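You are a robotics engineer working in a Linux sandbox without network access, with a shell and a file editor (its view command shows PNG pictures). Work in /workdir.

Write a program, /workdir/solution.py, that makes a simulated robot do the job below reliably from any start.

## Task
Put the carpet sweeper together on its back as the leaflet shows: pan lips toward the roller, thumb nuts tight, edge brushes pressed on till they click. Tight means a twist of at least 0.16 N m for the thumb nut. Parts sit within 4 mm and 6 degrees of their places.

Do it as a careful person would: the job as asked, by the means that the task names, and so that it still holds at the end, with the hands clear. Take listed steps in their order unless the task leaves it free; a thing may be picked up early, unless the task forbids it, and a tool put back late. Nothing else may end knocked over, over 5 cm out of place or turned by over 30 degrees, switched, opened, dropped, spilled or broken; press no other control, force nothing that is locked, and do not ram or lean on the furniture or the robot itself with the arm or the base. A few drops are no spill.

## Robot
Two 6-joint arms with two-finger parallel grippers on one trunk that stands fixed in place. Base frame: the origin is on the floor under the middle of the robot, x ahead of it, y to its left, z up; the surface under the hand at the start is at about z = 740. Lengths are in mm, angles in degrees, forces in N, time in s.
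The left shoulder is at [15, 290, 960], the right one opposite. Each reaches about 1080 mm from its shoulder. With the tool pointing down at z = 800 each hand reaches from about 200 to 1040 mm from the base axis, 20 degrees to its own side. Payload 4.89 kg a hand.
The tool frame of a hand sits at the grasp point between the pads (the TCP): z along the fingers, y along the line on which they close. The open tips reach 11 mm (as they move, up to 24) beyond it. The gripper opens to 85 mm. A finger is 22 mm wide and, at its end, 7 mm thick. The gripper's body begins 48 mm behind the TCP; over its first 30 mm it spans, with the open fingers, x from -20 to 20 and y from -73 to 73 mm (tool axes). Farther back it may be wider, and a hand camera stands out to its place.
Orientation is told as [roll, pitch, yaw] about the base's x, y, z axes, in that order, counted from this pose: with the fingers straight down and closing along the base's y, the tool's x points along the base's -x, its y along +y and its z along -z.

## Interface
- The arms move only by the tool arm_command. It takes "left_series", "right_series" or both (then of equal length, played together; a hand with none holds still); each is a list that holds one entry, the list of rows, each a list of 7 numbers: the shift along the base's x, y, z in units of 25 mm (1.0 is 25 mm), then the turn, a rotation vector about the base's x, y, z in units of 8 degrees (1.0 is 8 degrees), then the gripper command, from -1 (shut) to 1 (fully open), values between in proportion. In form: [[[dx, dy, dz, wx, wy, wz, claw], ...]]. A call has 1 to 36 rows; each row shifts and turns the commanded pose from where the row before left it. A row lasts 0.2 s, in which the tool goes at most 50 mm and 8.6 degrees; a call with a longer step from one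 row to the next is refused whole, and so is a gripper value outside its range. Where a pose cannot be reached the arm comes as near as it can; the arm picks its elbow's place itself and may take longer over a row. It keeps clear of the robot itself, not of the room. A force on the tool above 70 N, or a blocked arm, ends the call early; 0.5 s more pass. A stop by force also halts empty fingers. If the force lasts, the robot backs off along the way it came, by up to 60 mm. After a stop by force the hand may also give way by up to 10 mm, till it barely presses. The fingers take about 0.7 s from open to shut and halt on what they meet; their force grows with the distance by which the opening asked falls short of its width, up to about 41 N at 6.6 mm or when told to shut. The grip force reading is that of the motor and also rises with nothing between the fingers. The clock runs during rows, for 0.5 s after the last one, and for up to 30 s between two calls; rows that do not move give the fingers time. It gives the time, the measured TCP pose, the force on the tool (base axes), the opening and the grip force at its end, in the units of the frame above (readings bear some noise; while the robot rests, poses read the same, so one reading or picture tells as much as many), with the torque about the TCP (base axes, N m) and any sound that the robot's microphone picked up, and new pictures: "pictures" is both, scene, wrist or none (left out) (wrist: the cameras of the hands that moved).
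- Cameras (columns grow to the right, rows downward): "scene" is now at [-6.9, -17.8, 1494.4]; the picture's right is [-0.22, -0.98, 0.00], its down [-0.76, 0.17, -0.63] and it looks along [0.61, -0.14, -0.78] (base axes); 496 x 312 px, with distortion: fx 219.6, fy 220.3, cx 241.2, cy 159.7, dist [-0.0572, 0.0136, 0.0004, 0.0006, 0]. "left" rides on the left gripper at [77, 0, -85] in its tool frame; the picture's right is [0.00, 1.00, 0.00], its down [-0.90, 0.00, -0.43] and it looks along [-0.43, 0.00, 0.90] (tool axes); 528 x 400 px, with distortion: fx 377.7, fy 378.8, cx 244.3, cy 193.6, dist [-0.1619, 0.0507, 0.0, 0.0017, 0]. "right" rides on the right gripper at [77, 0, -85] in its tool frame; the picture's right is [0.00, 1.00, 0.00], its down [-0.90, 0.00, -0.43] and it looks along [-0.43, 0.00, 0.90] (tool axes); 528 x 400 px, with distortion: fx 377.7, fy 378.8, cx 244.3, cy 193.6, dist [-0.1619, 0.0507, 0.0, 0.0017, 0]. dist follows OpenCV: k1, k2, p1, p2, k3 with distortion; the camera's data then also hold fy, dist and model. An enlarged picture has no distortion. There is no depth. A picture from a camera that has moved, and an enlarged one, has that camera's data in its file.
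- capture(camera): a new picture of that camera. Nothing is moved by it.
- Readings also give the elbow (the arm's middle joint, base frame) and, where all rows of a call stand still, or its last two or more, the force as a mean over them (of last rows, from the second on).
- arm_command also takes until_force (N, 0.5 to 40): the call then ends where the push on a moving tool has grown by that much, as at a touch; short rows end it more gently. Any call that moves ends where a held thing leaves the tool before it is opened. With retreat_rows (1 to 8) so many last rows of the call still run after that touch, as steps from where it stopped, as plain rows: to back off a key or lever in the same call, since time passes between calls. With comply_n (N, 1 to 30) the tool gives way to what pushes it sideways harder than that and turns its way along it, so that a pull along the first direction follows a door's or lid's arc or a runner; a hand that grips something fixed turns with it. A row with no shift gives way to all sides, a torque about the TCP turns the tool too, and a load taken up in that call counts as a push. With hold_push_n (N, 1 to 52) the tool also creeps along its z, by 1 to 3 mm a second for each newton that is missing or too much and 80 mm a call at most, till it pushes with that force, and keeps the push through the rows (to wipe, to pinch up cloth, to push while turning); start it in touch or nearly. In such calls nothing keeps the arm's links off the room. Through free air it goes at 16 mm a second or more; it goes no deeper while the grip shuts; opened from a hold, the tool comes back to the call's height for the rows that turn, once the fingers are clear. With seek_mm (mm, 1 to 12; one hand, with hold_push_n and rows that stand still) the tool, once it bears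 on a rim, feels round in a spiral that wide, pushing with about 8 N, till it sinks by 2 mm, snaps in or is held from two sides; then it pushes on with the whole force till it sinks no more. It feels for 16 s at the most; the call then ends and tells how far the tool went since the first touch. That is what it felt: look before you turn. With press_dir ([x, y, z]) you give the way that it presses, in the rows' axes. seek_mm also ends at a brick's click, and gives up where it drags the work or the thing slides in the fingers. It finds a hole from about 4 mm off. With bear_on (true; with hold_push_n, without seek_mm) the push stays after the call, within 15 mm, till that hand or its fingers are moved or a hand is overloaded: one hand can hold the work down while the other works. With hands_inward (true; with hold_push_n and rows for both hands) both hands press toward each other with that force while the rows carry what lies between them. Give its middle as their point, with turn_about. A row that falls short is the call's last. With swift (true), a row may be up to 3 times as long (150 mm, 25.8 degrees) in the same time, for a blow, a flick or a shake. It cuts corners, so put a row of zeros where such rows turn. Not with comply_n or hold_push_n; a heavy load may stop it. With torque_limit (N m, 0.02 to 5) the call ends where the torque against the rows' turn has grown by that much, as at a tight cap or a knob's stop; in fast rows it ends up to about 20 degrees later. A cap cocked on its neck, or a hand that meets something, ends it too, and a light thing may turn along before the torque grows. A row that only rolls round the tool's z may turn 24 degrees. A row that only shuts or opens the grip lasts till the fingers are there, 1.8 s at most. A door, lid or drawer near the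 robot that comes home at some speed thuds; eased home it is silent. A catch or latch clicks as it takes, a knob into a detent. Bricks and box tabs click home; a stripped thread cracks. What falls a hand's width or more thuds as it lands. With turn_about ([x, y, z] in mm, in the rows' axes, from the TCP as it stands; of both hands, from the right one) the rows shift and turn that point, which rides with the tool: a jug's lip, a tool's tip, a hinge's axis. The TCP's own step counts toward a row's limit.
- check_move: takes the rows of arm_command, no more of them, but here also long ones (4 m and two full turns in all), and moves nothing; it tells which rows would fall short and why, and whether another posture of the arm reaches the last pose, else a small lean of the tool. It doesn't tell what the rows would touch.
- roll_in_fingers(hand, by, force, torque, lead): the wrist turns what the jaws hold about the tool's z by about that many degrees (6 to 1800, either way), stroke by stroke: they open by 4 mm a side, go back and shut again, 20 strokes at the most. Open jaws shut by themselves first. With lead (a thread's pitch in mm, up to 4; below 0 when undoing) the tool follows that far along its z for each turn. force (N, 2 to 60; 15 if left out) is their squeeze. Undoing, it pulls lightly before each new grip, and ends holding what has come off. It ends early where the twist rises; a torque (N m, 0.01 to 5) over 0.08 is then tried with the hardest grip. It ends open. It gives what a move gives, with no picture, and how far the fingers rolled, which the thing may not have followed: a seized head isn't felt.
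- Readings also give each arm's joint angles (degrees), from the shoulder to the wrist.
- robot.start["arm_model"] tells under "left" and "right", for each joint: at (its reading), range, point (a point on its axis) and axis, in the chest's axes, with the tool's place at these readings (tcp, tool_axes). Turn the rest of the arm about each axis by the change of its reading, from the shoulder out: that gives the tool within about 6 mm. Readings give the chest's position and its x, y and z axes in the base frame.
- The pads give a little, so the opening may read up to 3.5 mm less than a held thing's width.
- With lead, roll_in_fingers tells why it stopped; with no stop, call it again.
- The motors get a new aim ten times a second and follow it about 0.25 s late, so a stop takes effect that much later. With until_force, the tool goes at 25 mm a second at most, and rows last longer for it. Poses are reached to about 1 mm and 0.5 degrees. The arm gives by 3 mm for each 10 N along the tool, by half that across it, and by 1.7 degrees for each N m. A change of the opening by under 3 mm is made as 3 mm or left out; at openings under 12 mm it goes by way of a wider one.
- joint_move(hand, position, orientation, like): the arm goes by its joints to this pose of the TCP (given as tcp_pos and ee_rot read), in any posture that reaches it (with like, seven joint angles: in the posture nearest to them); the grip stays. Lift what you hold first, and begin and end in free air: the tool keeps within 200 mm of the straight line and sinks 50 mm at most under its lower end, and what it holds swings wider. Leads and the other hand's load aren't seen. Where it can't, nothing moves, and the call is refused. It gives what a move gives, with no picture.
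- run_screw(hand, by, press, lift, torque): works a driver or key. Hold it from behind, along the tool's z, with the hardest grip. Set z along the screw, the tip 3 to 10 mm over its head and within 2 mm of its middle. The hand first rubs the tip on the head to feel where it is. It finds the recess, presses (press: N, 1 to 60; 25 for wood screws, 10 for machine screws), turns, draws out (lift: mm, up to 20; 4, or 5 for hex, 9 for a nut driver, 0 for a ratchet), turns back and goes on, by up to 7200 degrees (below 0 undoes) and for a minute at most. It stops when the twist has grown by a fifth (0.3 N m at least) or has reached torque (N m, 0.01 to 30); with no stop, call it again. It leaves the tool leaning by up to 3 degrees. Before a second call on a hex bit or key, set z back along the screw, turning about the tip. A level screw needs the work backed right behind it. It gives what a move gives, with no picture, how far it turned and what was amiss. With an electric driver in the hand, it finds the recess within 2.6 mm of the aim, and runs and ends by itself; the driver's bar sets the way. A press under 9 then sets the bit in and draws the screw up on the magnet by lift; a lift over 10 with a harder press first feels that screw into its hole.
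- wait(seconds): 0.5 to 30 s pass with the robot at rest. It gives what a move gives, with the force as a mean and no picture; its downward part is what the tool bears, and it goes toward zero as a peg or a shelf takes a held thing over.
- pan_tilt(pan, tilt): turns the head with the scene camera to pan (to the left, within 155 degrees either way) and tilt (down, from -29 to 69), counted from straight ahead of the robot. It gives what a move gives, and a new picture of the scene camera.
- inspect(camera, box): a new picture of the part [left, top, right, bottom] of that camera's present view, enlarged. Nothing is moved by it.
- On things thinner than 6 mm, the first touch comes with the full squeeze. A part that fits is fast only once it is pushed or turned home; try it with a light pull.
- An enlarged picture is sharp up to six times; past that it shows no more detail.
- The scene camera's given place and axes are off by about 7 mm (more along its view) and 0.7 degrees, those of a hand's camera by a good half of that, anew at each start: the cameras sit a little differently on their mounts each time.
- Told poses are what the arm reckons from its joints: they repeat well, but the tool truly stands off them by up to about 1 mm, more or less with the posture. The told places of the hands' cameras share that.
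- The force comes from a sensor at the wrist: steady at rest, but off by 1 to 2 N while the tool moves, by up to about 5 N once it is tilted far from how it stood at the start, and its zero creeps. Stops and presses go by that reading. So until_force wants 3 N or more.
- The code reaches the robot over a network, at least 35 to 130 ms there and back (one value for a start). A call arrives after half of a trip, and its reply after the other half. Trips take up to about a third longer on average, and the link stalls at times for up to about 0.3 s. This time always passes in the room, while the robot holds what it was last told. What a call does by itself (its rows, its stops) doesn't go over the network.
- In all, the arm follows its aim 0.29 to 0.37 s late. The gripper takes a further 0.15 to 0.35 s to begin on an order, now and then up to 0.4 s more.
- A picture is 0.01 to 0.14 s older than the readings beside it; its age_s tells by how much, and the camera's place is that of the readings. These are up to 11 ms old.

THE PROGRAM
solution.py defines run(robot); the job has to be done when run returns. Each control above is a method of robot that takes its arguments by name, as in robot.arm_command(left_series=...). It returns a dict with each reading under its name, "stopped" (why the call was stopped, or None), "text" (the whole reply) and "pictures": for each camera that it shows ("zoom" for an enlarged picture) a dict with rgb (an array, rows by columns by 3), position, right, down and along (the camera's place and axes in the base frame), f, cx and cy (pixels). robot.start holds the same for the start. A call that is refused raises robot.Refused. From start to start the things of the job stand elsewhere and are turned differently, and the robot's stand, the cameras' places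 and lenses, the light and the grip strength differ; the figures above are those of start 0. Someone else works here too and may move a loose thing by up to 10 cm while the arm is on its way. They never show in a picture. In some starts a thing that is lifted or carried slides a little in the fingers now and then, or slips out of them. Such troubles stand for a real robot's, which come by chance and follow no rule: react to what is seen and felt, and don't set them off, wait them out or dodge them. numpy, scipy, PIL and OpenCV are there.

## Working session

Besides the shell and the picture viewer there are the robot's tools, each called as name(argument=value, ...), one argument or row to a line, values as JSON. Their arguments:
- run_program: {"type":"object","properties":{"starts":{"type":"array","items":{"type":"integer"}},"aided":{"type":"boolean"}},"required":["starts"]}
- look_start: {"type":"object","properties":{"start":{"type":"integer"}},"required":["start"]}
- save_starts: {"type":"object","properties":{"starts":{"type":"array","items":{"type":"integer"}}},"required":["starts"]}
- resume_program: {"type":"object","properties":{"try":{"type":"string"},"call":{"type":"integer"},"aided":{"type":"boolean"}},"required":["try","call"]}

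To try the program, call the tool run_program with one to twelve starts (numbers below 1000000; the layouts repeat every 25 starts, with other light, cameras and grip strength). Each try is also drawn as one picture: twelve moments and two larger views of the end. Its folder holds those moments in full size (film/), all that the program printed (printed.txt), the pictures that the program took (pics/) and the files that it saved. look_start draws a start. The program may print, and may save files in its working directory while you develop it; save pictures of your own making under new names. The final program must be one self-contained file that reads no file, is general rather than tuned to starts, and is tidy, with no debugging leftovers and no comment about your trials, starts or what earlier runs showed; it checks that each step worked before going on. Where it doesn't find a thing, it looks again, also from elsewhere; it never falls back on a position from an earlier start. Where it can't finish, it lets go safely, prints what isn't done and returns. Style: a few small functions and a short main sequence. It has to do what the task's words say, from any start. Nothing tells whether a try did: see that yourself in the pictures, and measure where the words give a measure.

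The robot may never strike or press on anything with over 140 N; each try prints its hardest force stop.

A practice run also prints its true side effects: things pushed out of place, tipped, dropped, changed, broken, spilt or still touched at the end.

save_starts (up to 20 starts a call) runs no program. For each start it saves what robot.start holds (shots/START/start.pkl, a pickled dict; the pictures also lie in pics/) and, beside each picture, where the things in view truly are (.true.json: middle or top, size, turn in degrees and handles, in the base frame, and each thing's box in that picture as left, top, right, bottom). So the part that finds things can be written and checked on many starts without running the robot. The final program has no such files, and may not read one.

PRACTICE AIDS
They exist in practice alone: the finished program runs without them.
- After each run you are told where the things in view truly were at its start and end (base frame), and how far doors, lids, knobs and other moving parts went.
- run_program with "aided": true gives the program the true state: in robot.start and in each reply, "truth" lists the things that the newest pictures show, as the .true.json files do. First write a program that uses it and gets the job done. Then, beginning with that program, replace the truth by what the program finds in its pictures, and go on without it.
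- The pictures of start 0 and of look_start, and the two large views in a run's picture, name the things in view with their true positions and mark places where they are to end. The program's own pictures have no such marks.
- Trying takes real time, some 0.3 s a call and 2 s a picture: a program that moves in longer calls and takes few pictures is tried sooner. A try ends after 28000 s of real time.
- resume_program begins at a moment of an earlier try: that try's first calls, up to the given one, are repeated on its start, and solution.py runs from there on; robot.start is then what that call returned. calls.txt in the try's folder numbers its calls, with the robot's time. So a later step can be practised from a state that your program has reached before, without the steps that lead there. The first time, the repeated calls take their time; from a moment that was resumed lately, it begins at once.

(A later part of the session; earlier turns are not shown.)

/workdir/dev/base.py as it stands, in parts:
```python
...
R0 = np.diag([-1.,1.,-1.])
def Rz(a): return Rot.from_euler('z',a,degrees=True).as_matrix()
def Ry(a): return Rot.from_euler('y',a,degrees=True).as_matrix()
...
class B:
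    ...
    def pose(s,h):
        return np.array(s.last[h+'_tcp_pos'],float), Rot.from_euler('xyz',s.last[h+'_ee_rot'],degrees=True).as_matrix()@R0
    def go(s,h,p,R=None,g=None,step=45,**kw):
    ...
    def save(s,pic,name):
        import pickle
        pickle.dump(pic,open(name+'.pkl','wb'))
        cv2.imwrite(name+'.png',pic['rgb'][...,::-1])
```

View /workdir/dev/v2.png

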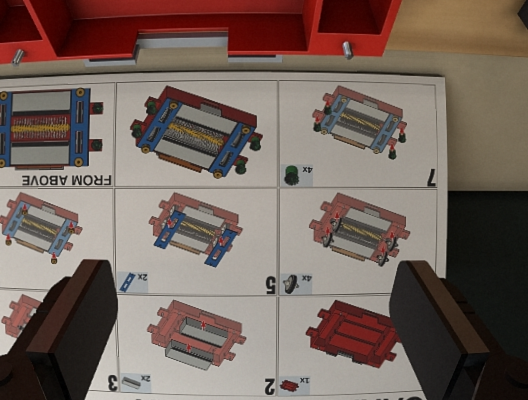

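```bash
cd /workdir; cat dev/base.py > solution.py; cat >> solution.py <<'E'
def run(robot):
    b=B(robot)
    b.go('right',[450,-300,1050])
    b.go('left',[600,165,965],Rz(12)@Ry(-50)@R0)
    r=robot.capture(camera='left'); b.save(r['pictures']['left'],'leaf')
    for i in range(4):
        for j in range(4):
            r=robot.inspect(camera='left',box=[j*132,i*100,j*132+132,i*100+100]); b.save(r['pictures']['zoom'],f'leaf{i}{j}')
E
```

```text
(no output)
```

run_program(
  starts=[3],
)

```text
start 3: the program ran to its end; ended at 7 s after 19 calls; force stops 0; side effects: none; picture: runs/004_start3/film.png
truly, at the start (base frame, mm): dust pan middle [728.0, -113.0, 769.0], turned -78.0 degrees; dust pan middle [638.0, -132.0, 769.0], turned -78.0 degrees; brush roller middle [548.0, -147.0, 780.0], turned -78.0 degrees; sweeper wheel middle [583.0, 531.0, 780.0], turned -78.0 degrees; sweeper wheel middle [604.0, 434.0, 780.0], turned -78.0 degrees; sweeper wheel middle [500.0, 513.0, 780.0], turned -78.0 degrees; sweeper wheel middle [521.0, 415.0, 780.0], turned -78.0 degrees; axle cover middle [422.0, 445.0, 760.0], turned 12.0 degrees; axle cover middle [344.0, 427.0, 760.0], turned 12.0 degrees; wiper strip middle [471.0, -169.0, 767.0], turned -78.0 degrees; thumb nut middle [435.0, 277.0, 755.0], turned -134.0 degrees; thumb nut middle [564.0, 369.0, 755.0], turned -128.0 degrees; thumb nut middle [516.0, 357.0, 755.0], turned 114.0 degrees; thumb nut middle [312.0, 295.0, 751.0], turned -81.0 degrees; edge brush middle [423.0, -48.0, 763.0], turned -16.0 degrees; edge brush middle [453.0, 158.0, 763.0], turned 101.0 degrees
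truly, at the end (base frame, mm): dust pan middle [728.0, -113.0, 769.0], turned -78.0 degrees; dust pan middle [638.0, -132.0, 769.0], turned -78.0 degrees; brush roller middle [548.0, -147.0, 780.0], turned -78.0 degrees; sweeper wheel middle [583.0, 531.0, 780.0], turned -78.0 degrees; sweeper wheel middle [500.0, 513.0, 780.0], turned -78.0 degrees; sweeper wheel middle [521.0, 415.0, 780.0], turned -78.0 degrees; axle cover middle [422.0, 445.0, 760.0], turned 12.0 degrees; axle cover middle [344.0, 427.0, 760.0], turned 12.0 degrees; wiper strip middle [471.0, -169.0, 767.0], turned -78.0 degrees; thumb nut middle [435.0, 277.0, 755.0], turned -134.0 degrees; thumb nut middle [564.0, 369.0, 755.0], turned -128.0 degrees; thumb nut middle [516.0, 357.0, 755.0], turned 114.0 degrees; thumb nut middle [312.0, 295.0, 751.0], turned -81.0 degrees; edge brush middle [423.0, -48.0, 763.0], turned -16.0 degrees; edge brush middle [453.0, 158.0, 763.0], turned 101.0 degrees; edge brush middle [475.0, 48.0, 763.0], turned -14.0 degrees
go right [ 450 -300 1050] err [-0.3  0.   0.3] 0.32 None t 2.1
go left [600 165 965] err [-0.8 -0.3  0.7] 0.3 None t 4.8
```

```bash
cd /workdir/runs/004_start3; python3 -c "
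import cv2,numpy as np,glob
f=lambda n: cv2.imread(n+'.png')
M=np.vstack([np.hstack([cv2.resize(f(f'leaf{i}{j}'),(528,400)) for j in range(4)]) for i in range(4)])[::-1,::-1]
cv2.imwrite('/workdir/dev/v.png',M); print(M.shape)
"
```

```text
(1600, 2112, 3)
```

View /workdir/dev/v.png

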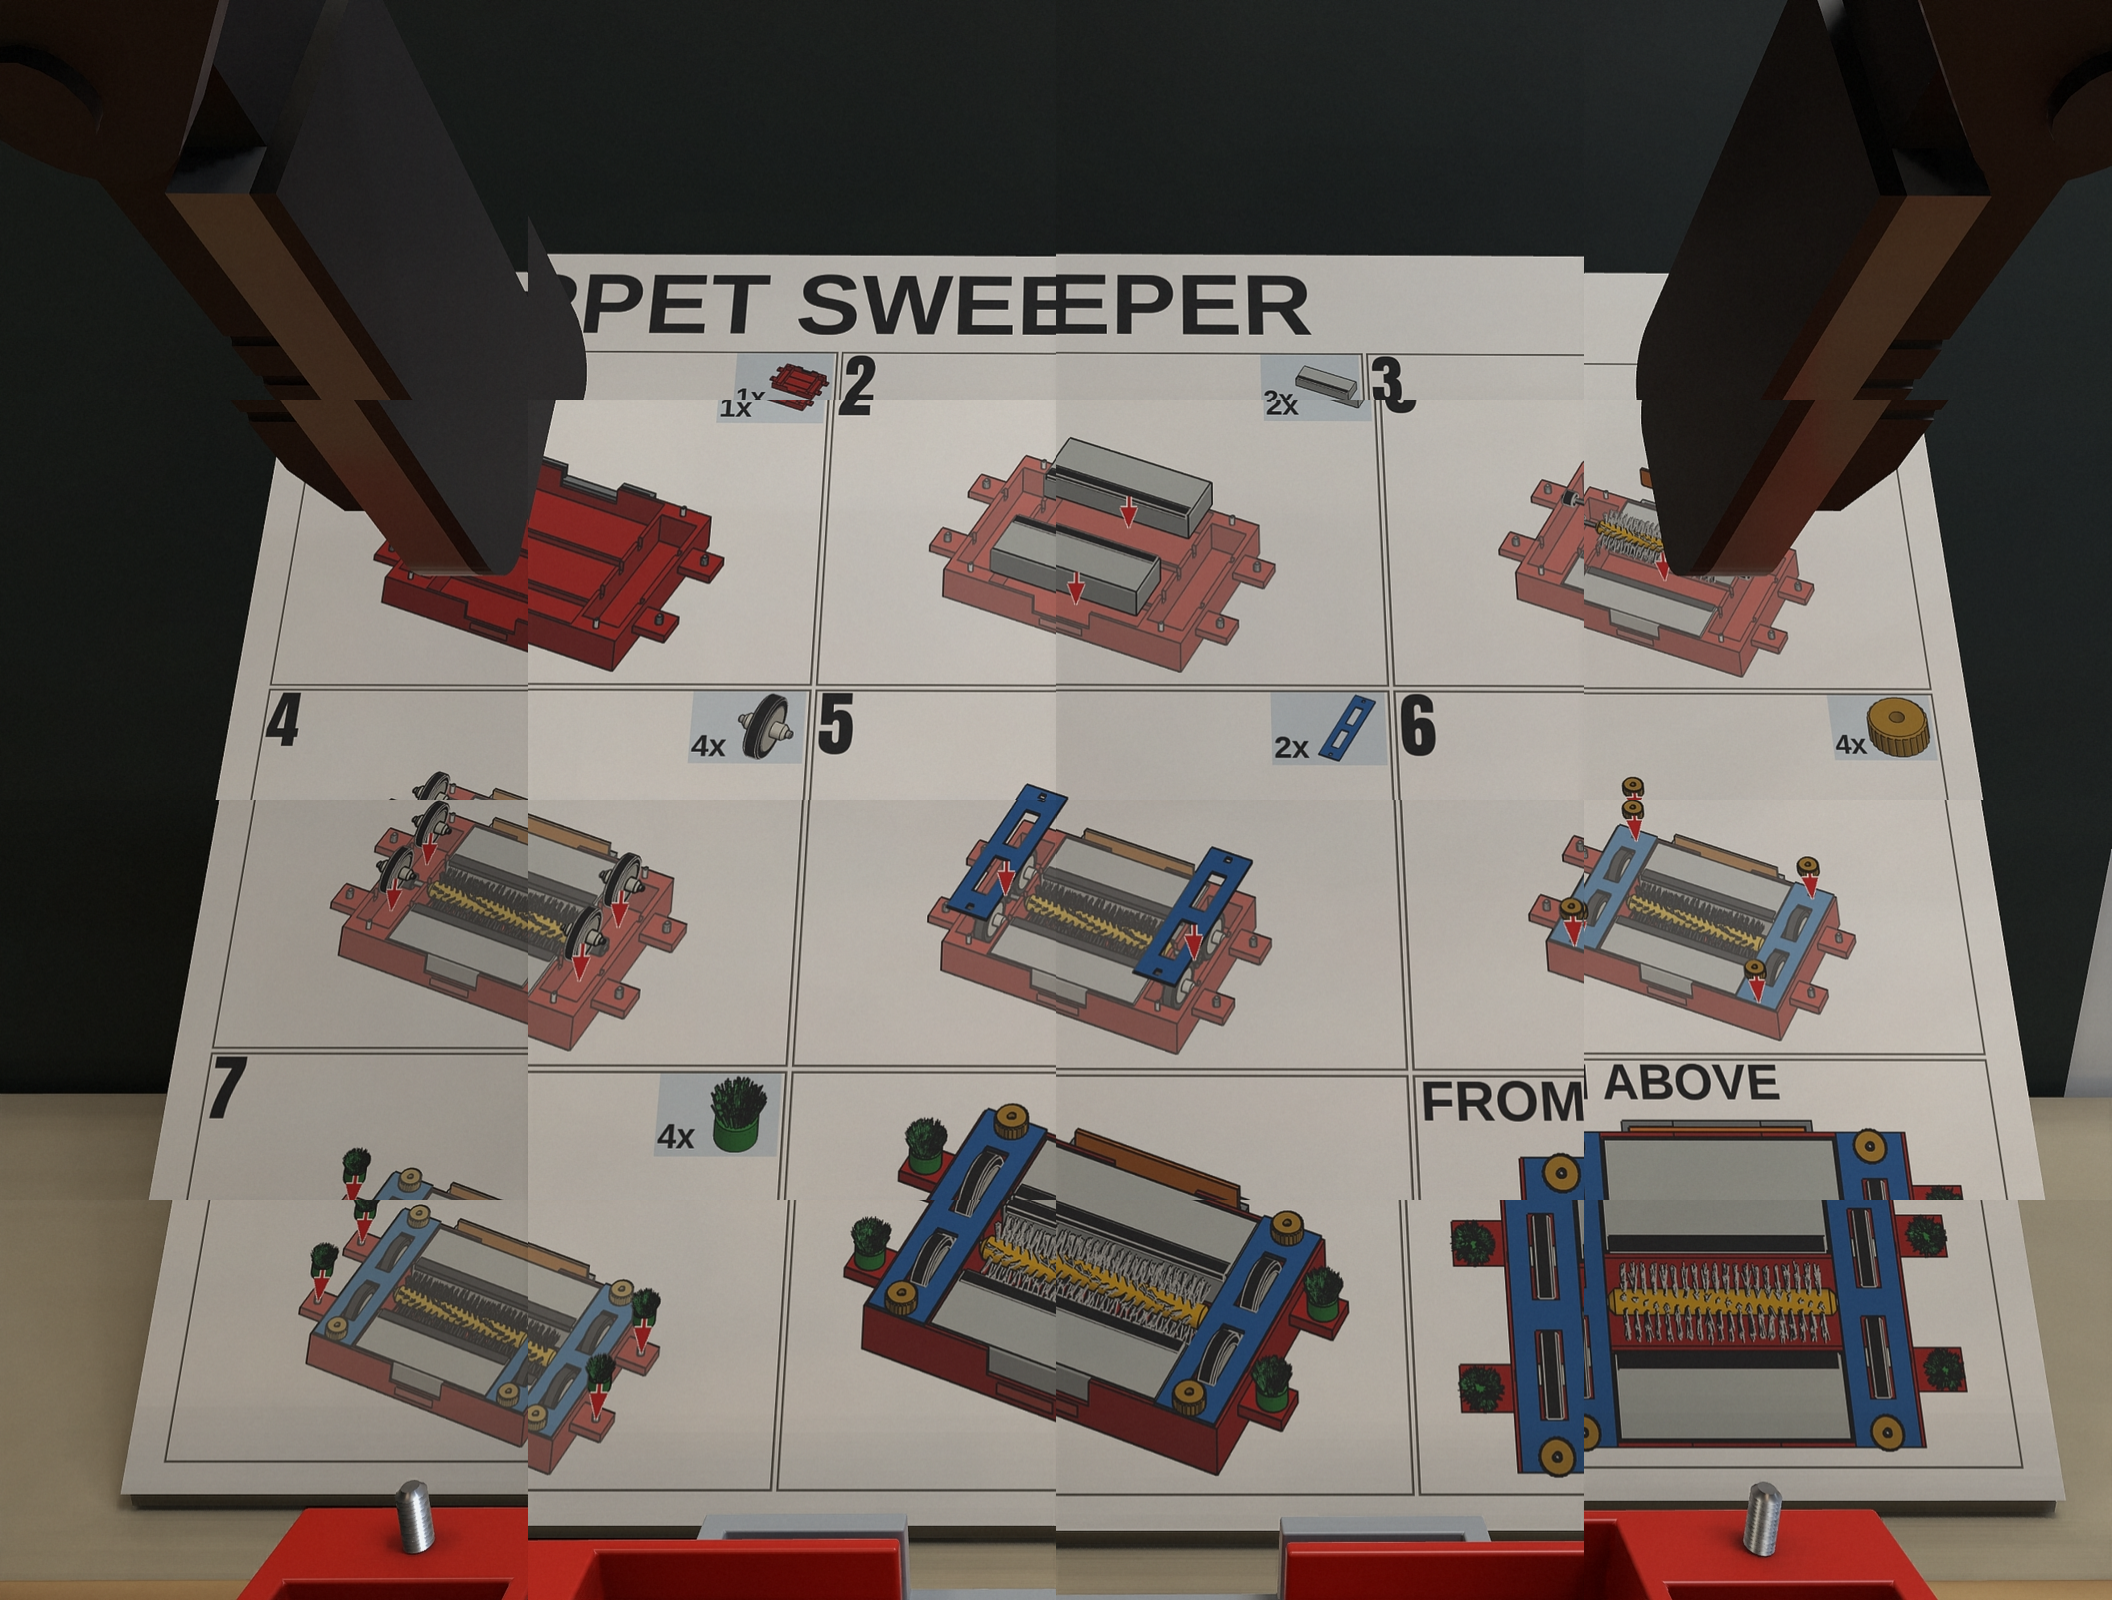

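```bash
cd /workdir; cat >> dev/base.py <<'E'
CAMP=np.array([77.,0,-85]); CAMR=np.array([[0,1,0],[-0.9026,0,-0.4303],[-0.4303,0,0.9026]]).T
def look_pose(target,dist,yaw,tilt):
    """tool pose whose camera looks at target from dist; tilt 0 = straight down, >0 looking forward"""
    R=Rz(yaw)@Ry(25.5-tilt)@R0
    along=R@CAMR[:,2]
    return np.array(target,float)-along*dist-R@CAMP, R
def proj(pic,P):
    d=np.asarray(P,float)-pic['position']
    z=d@pic['along']; x=d@pic['right']/z; y=d@pic['down']/z
    if 'dist' in pic and pic['dist'] is not None:
        k1,k2,p1,p2,k3=pic['dist']; r2=x*x+y*y; k=1+k1*r2+k2*r2*r2+k3*r2**3
        x,y=x*k+2*p1*x*y+p2*(r2+2*x*x), y*k+p1*(r2+2*y*y)+2*p2*x*y
    return np.stack([pic['cx']+pic['f']*x, pic['cy']+pic.get('fy',pic['f'])*y],-1)
E
cat dev/base.py > solution.py; cat >> solution.py <<'E'
def run(robot):
    b=B(robot)
    O=np.array([600,165,0.]); Y=12; Rb=Rz(Y)
    def W(x,y,z): return O+Rb@np.array([x,y,z],float)
    def shot(h,name,tgt,dist,yaw,tilt,zs=(2.2,)):
        p,R=look_pose(W(*tgt),dist,Y+yaw,tilt)
        b.go(h,p,R)
        r=robot.capture(camera=h); pic=r['pictures'][h]; pic['tcp']=b.pose(h); b.save(pic,name)
        for z in zs:
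            w,hh=528/z/2,400/z/2
            r=robot.inspect(camera=h,box=[int(244-w),int(193-hh),int(244+w),int(193+hh)]); pic=r['pictures']['zoom']; pic['tcp']=b.pose(h); b.save(pic,f'{name}_z{z}')
    b.go('right',[450,-300,1050])
    shot('left','top0',(0,0,790),380,0,0,(1.3,))
    shot('left','top180',(0,0,790),380,90,0,(1.3,))
    shot('left','topm90',(0,0,790),380,-90,0,(1.3,))
    shot('left','obl0',(0,0,790),380,0,35,(1.3,))
    for i,(x,y) in enumerate([(-50,105),(50,105),(50,-105),(-50,-105),(85,0),(-85,0)]):
        shot('left',f'q{i}',(x,y,790),260,0,0,(2.5,))
    shot('left','sideL',(0,100,790),280,-90,45,(1.8,))
    shot('left','sideL2',(0,-100,790),280,-90,40,(1.8,))
    shot('left','front',(-90,100,790),260,0,50,(2.5,))
    shot('left','back',(90,0,790),260,0,40,(2.5,))
    shot('left','wheel',(-20,265,780),240,0,0,(3.5,))
    shot('left','wheel2',(-20,265,780),240,0,50,(3.5,))
    shot('left','wheel3',(-20,265,780),240,-80,50,(3.5,))
    shot('left','cover',(-115,310,760),260,0,0,(1.7,))
    shot('left','cover2',(-115,310,760),260,-60,45,(1.7,))
    b.go('left',[450,500,1050],R0)
    shot('right','pan',(-25,-298,780),260,0,0,(1.7,))
    shot('right','pan2',(-25,-298,780),280,0,45,(1.7,))
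    shot('right','pan3',(-25,-298,780),280,70,45,(1.7,))
    shot('right','roller',(-115,-295,780),280,0,0,(1.5,))
    shot('right','roller2',(-115,-295,780),280,0,45,(1.5,))
    shot('right','wiper',(-195,-300,770),260,0,0,(2.2,))
    shot('right','wiper2',(-195,-300,770),260,50,40,(2.2,))
    shot('right','brush',(-217,-171,763),220,0,40,(5,))
E
```

```text
(no output)
```

run_program(
  starts=[3],
  aided=true,
)

```text
start 3: the program ran to its end; ended at 77 s after 83 calls; force stops 0; side effects: none; picture: runs/005_start3/film.png
truly, at the start (base frame, mm): dust pan middle [728.0, -113.0, 769.0], turned -78.0 degrees; dust pan middle [638.0, -132.0, 769.0], turned -78.0 degrees; brush roller middle [548.0, -147.0, 780.0], turned -78.0 degrees; sweeper wheel middle [583.0, 531.0, 780.0], turned -78.0 degrees; sweeper wheel middle [604.0, 434.0, 780.0], turned -78.0 degrees; sweeper wheel middle [500.0, 513.0, 780.0], turned -78.0 degrees; sweeper wheel middle [521.0, 415.0, 780.0], turned -78.0 degrees; axle cover middle [422.0, 445.0, 760.0], turned 12.0 degrees; axle cover middle [344.0, 427.0, 760.0], turned 12.0 degrees; wiper strip middle [471.0, -169.0, 767.0], turned -78.0 degrees; thumb nut middle [435.0, 277.0, 755.0], turned -134.0 degrees; thumb nut middle [564.0, 369.0, 755.0], turned -128.0 degrees; thumb nut middle [516.0, 357.0, 755.0], turned 114.0 degrees; thumb nut middle [312.0, 295.0, 751.0], turned -81.0 degrees; edge brush middle [423.0, -48.0, 763.0], turned -16.0 degrees; edge brush middle [453.0, 158.0, 763.0], turned 101.0 degrees
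truly, at the end (base frame, mm): dust pan middle [728.0, -113.0, 769.0], turned -78.0 degrees; dust pan middle [638.0, -132.0, 769.0], turned -78.0 degrees; brush roller middle [548.0, -147.0, 780.0], turned -78.0 degrees; sweeper wheel middle [583.0, 531.0, 780.0], turned -78.0 degrees; sweeper wheel middle [604.0, 434.0, 780.0], turned -78.0 degrees; sweeper wheel middle [500.0, 513.0, 780.0], turned -78.0 degrees; sweeper wheel middle [521.0, 415.0, 780.0], turned -78.0 degrees; axle cover middle [422.0, 445.0, 760.0], turned 12.0 degrees; axle cover middle [344.0, 427.0, 760.0], turned 12.0 degrees; wiper strip middle [471.0, -169.0, 767.0], turned -78.0 degrees; thumb nut middle [435.0, 277.0, 755.0], turned -134.0 degrees; thumb nut middle [564.0, 369.0, 755.0], turned -128.0 degrees; thumb nut middle [516.0, 357.0, 755.0], turned 114.0 degrees; thumb nut middle [312.0, 295.0, 751.0], turned -81.0 degrees; edge brush middle [423.0, -48.0, 763.0], turned -16.0 degrees; edge brush middle [453.0, 158.0, 763.0], turned 101.0 degrees
go right [ 450 -300 1050] err [-0.3  0.   0.3] 0.32 None t 2.1
go left [ 632.3  171.9 1060.1] err [-0.6 -0.9 -0. ] 0.2 None t 5.0
go left [ 593.1  197.3 1060.1] err [-0.2  0.6  0.6] 0.29 None t 8.3
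go left [ 606.9  132.7 1060.1] err [-7.9 44.2 -0.1] 117.41 None t 11.1
go left [ 474.9  138.4 1030.2] err [-0.4  0.9 -0.1] 0.14 None t 16.1
go left [561.5 264.2 940.1] err [-0.3 -0.1  0.6] 0.34 None t 18.1
go left [659.3 285.  940.1] err [ 0.1 -0.1 -0. ] 0.32 None t 19.7
go left [703.   79.5 940.1] err [-0.2 -0.3 -0.7] 0.28 None t 21.8
go left [605.2  58.8 940.1] err [0.4 0.2 0.3] 0.38 None t 23.5
go left [715.4 189.5 940.1] err [-0.5  0.1  0.4] 0.37 None t 25.3
go left [549.1 154.2 940.1] err [-0.2 -0.1 -1. ] 0.1 None t 27.0
go left [559.  357.7 933.6] err [0.9 0.6 0.8] 0.42 None t 30.7
go left [603.3 149.4 941.5] err [-0.2  0.5  0.1] 0.39 None t 33.5
go left [399.4 224.6 911.7] err [-0.8 -2.3 -0.2] 0.23 None t 37.8
go left [618.3 168.9 926.2] err [ 0.4  0.5 -1.5] 0.28 None t 40.1
go left [557.6 426.9 910.1] err [-0.3 -0.3  2. ] 0.47 None t 42.3
go left [448.6 403.7 888.9] err [ 0.5  0.2 -0.4] 0.34 None t 44.6
go left [495.9 492.8 888.9] err [ 0.1 -0.2 -0.7] 0.32 None t 47.8
go left [455.3 451.2 910.1] err [ 0.6 -0.6 -0.7] 0.46 None t 51.2
go left [367.6 505.9 889.4] err [0.8 0.  0.3] 0.28 None t 54.2
go left [ 450  500 1050] err [-0.4  0.5  0.5] 0.41 None t 56.5
go right [ 669.7 -124.8  930.1] err [-0.4  0.3 -0.6] 0.18 None t 58.8
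go right [ 542.6 -151.8  923.6] err [ 0.3 -1.1  0.6] 0.19 None t 61.0
go right [ 624.  -227.7  923.6] err [ 0.2  0.6 -0.3] 0.14 None t 63.8
go right [ 581.1 -140.6  950.1] err [-0.3  0.5 -0.7] 0.15 None t 67.0
go right [ 454.  -167.6  923.6] err [ 0.4 -0.4 -0.2] 0.22 None t 69.2
go right [ 503.9 -162.1  920.1] err [-0.2  0.6  0.8] 0.35 None t 71.3
go right [ 438.2 -231.9  906.2] err [0.  0.2 0.7] 0.44 None t 73.9
go right [378.8 -56.8 868.5] err [-0.2 -0.1 -0.8] 0.5 None t 76.4
```

```bash
cd /workdir; cat > dev/m.py <<'E'
#!/usr/bin/env python3
"""montage: m.py dir cols scale name...  -> dev/v.png (pictures turned by 180 deg with -r)"""
import sys,cv2,numpy as np
a=sys.argv[1:]; rot=False
if a[0]=='-r': rot=True; a=a[1:]
d,c,sc=a[0],int(a[1]),float(a[2]); ims=[]
for n in a[3:]:
    im=cv2.imread(f'{d}/{n}' + ('' if n.endswith('.png') else '.png'))
    if rot: im=im[::-1,::-1]
    im=cv2.resize(im,(int(528*sc),int(400*sc)),interpolation=cv2.INTER_CUBIC if sc>=1 else cv2.INTER_AREA)
    cv2.putText(im,n.split('/')[-1],(3,14),0,0.5,(0,255,255),1); ims.append(im)
while len(ims)%c: ims.append(np.zeros_like(ims[0]))
cv2.imwrite('/workdir/dev/v.png',np.vstack([np.hstack(ims[i:i+c]) for i in range(0,len(ims),c)]))
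E
chmod +x dev/m.py; dev/m.py -r runs/005_start3 3 1.2 top0_z1.3 obl0_z1.3 top180_z1.3 sideL_z1.8 front_z2.5 back_z2.5
```

```text
(no output)
```

View /workdir/dev/v.png

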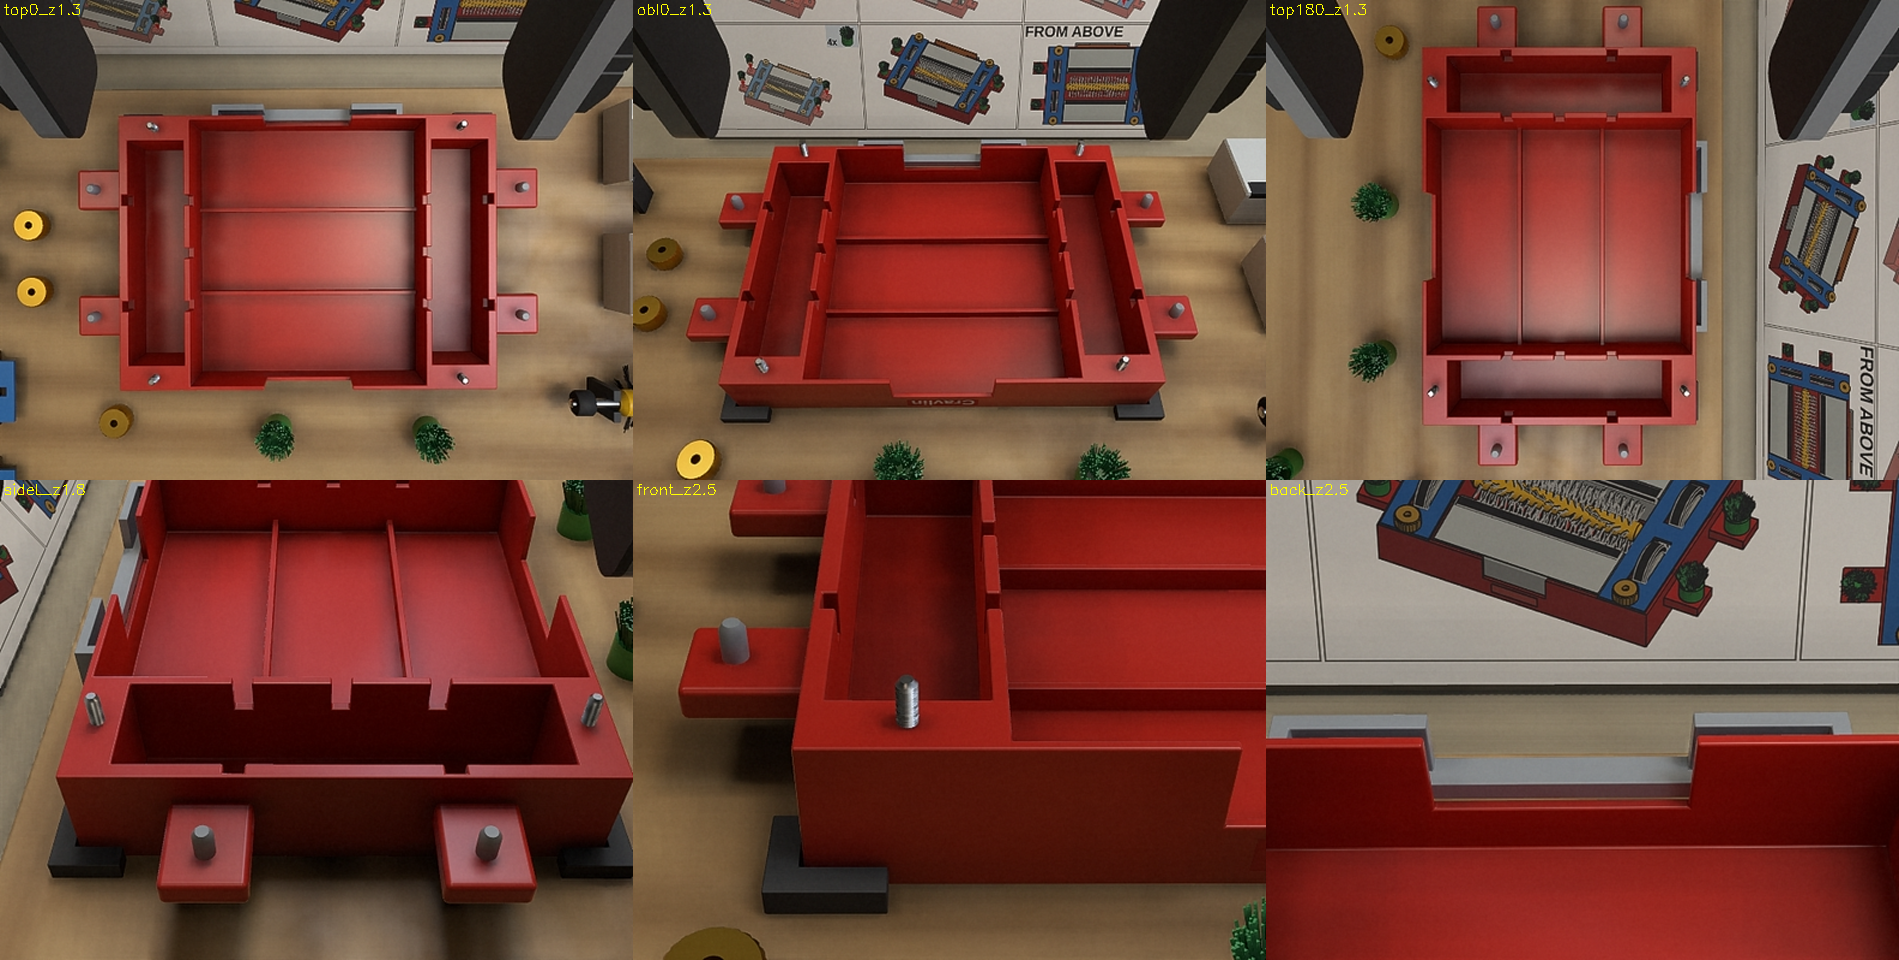

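```bash
cd /workdir; dev/m.py -r runs/005_start3 4 0.95 wheel_z3.5 wheel2_z3.5 wheel3_z3.5 cover_z1.7 cover2_z1.7 pan_z1.7 pan2_z1.7 pan3_z1.7 roller_z1.5 roller2_z1.5 wiper2_z2.2 brush_z5
```

```text
(no output)
```

View /workdir/dev/v.png

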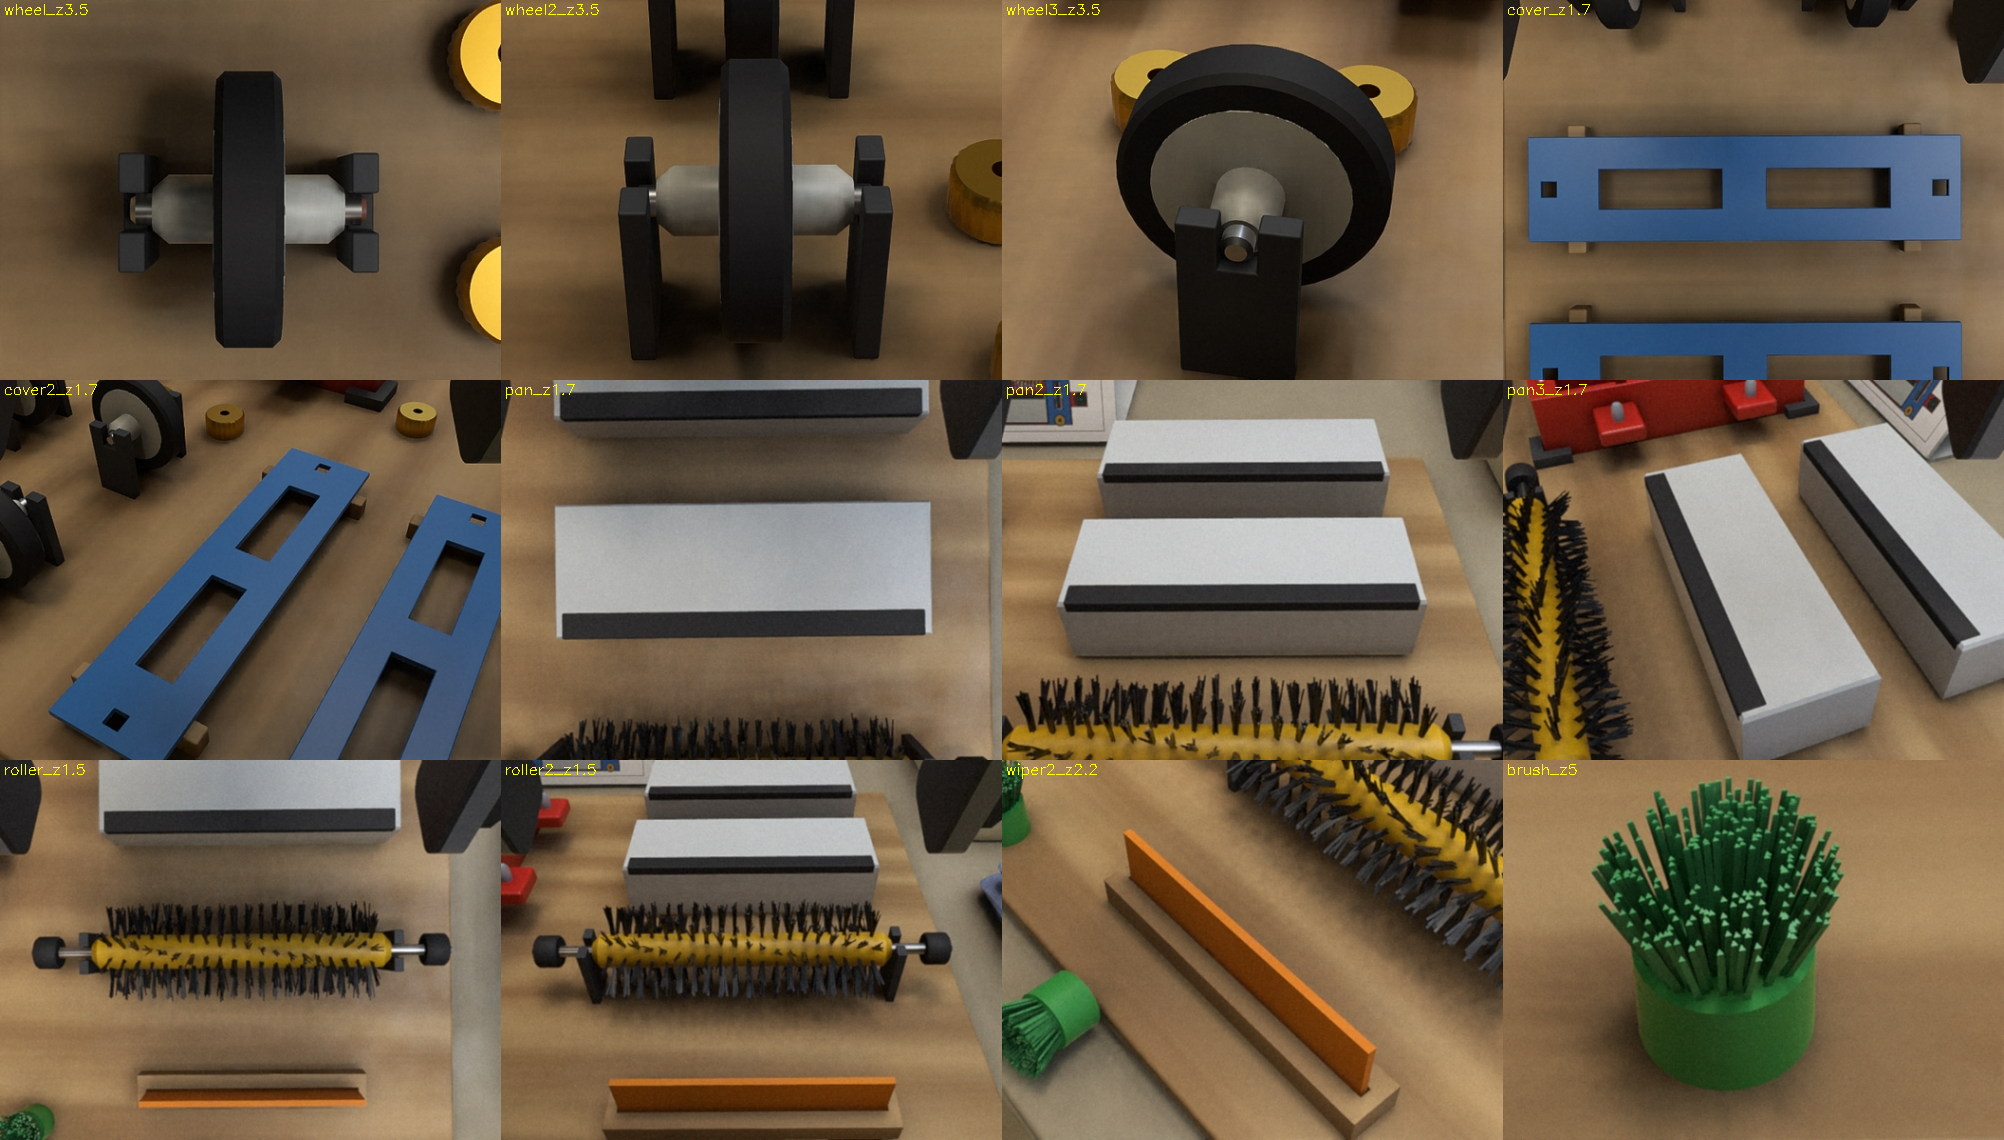

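```bash
cd /workdir; cat > dev/geo.py <<'E'
import pickle, numpy as np, cv2, sys
sys.path.insert(0,'/workdir/dev')
from base import *
def L(n,d='runs/005_start3'): return pickle.load(open(f'/workdir/{d}/{n}.pkl','rb'))
def ortho(pic,O,U,V,ur,vr,s,grid=10,lab=20):
    """columns: u from ur[0] to ur[1]; rows: v from vr[0] to vr[1]"""
    nu=int(abs(ur[1]-ur[0])*s); nv=int(abs(vr[1]-vr[0])*s)
    u=np.linspace(ur[0],ur[1],nu+1); v=np.linspace(vr[0],vr[1],nv+1)
    P=O+u[None,:,None]*U+v[:,None,None]*V
    px=proj(pic,P).astype(np.float32)
    im=cv2.remap(pic['rgb'],px[...,0],px[...,1],cv2.INTER_CUBIC)[...,::-1].copy()
    if grid:
        ov=im.copy()
        for a in np.arange(np.ceil(min(ur)/grid)*grid,max(ur)+.1,grid):
            c=int(round((a-ur[0])/(ur[1]-ur[0])*nu)); cv2.line(ov,(c,0),(c,nv),(255,255,0),1)
        for a in np.arange(np.ceil(min(vr)/grid)*grid,max(vr)+.1,grid):
            c=int(round((a-vr[0])/(vr[1]-vr[0])*nv)); cv2.line(ov,(0,c),(nu,c),(255,255,0),1)
        im=cv2.addWeighted(im,.75,ov,.25,0)
        for a in np.arange(np.ceil(min(ur)/lab)*lab,max(ur)+.1,lab):
            c=int(round((a-ur[0])/(ur[1]-ur[0])*nu)); cv2.putText(im,f'{a:.0f}',(c-10,11),0,.4,(255,255,255),1)
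        for a in np.arange(np.ceil(min(vr)/lab)*lab,max(vr)+.1,lab):
            c=int(round((a-vr[0])/(vr[1]-vr[0])*nv)); cv2.putText(im,f'{a:.0f}',(0,c+4),0,.4,(255,255,255),1)
    return im
def ray(pic,uv):
    uv=np.array(uv,float)
    x=(uv[0]-pic['cx'])/pic['f']; y=(uv[1]-pic['cy'])/pic.get('fy',pic['f'])
    d=pic['along']+x*pic['right']+y*pic['down']; return pic['position'],d/np.linalg.norm(d)
def tri(obs):
    A=np.zeros((3,3)); b=np.zeros(3)
    for pic,uv in obs:
        o,d=ray(pic,uv); M=np.eye(3)-np.outer(d,d); A+=M; b+=M@o
    return np.linalg.solve(A,b)
E
python3 - <<'E'
import sys; sys.path.insert(0,'/workdir/dev')
from geo import *
# montage px -> pic px (rotated 180, scale 1.2)
def M(x,y,i,j): return (527-((x-633*j)/1.2), 399-((y-480*i)/1.2))
a,b,c=L('top0_z1.3'),L('obl0_z1.3'),L('top180_z1.3')
print(a['rgb'].shape, a['f'])
cs=[((120,116),(774,148),(1696,47)),((495,113),(1113,146),(1696,424)),((497,389),(1165,382),(1423,424)),((121,390),(720,384),(1423,48))]
P=np.array([tri([(a,M(*p,0,0)),(b,M(*q,0,1)),(c,M(*r,0,2))]) for p,q,r in cs]); print(P,P.mean(0))
print(np.linalg.norm(P-np.roll(P,1,0),axis=1))
E
```

```text
(399, 528, 3) 454.8
[[652.24153796 311.53287619 793.04422291]
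 [707.36327734  57.39567322 794.40869897]
 [523.04265824  18.87529168 795.21681504]
 [468.66069615 270.65982861 794.3056691 ]] [587.82704242 164.61591742 794.24385151]
[188.08009662 260.04996804 188.30444358 257.59208261]
```

```bash
cd /workdir; python3 - <<'E'
import sys; sys.path.insert(0,'/workdir/dev')
from geo import *
Rb=Rz(12.1); O=np.array([587.8,164.6,794.5])
U,V=Rb[:,1],Rb[:,0]
ims=[ortho(L('q0_z2.5'),O,U,V,(170,50),(10,-100),6,lab=10), ortho(L('q2_z2.5'),O,U,V,(-50,-170),(110,0),6,lab=10)]
ims2=[ortho(L('q4_z2.5'),O,U,V,(75,-75),(120,60),6,lab=10), ortho(L('q5_z2.5'),O,U,V,(45,-45),(-50,-110),6,lab=10)]
cv2.imwrite('dev/v.png',np.vstack([np.hstack(ims),np.hstack(ims2)]))
E
```

```text
(no output)
```

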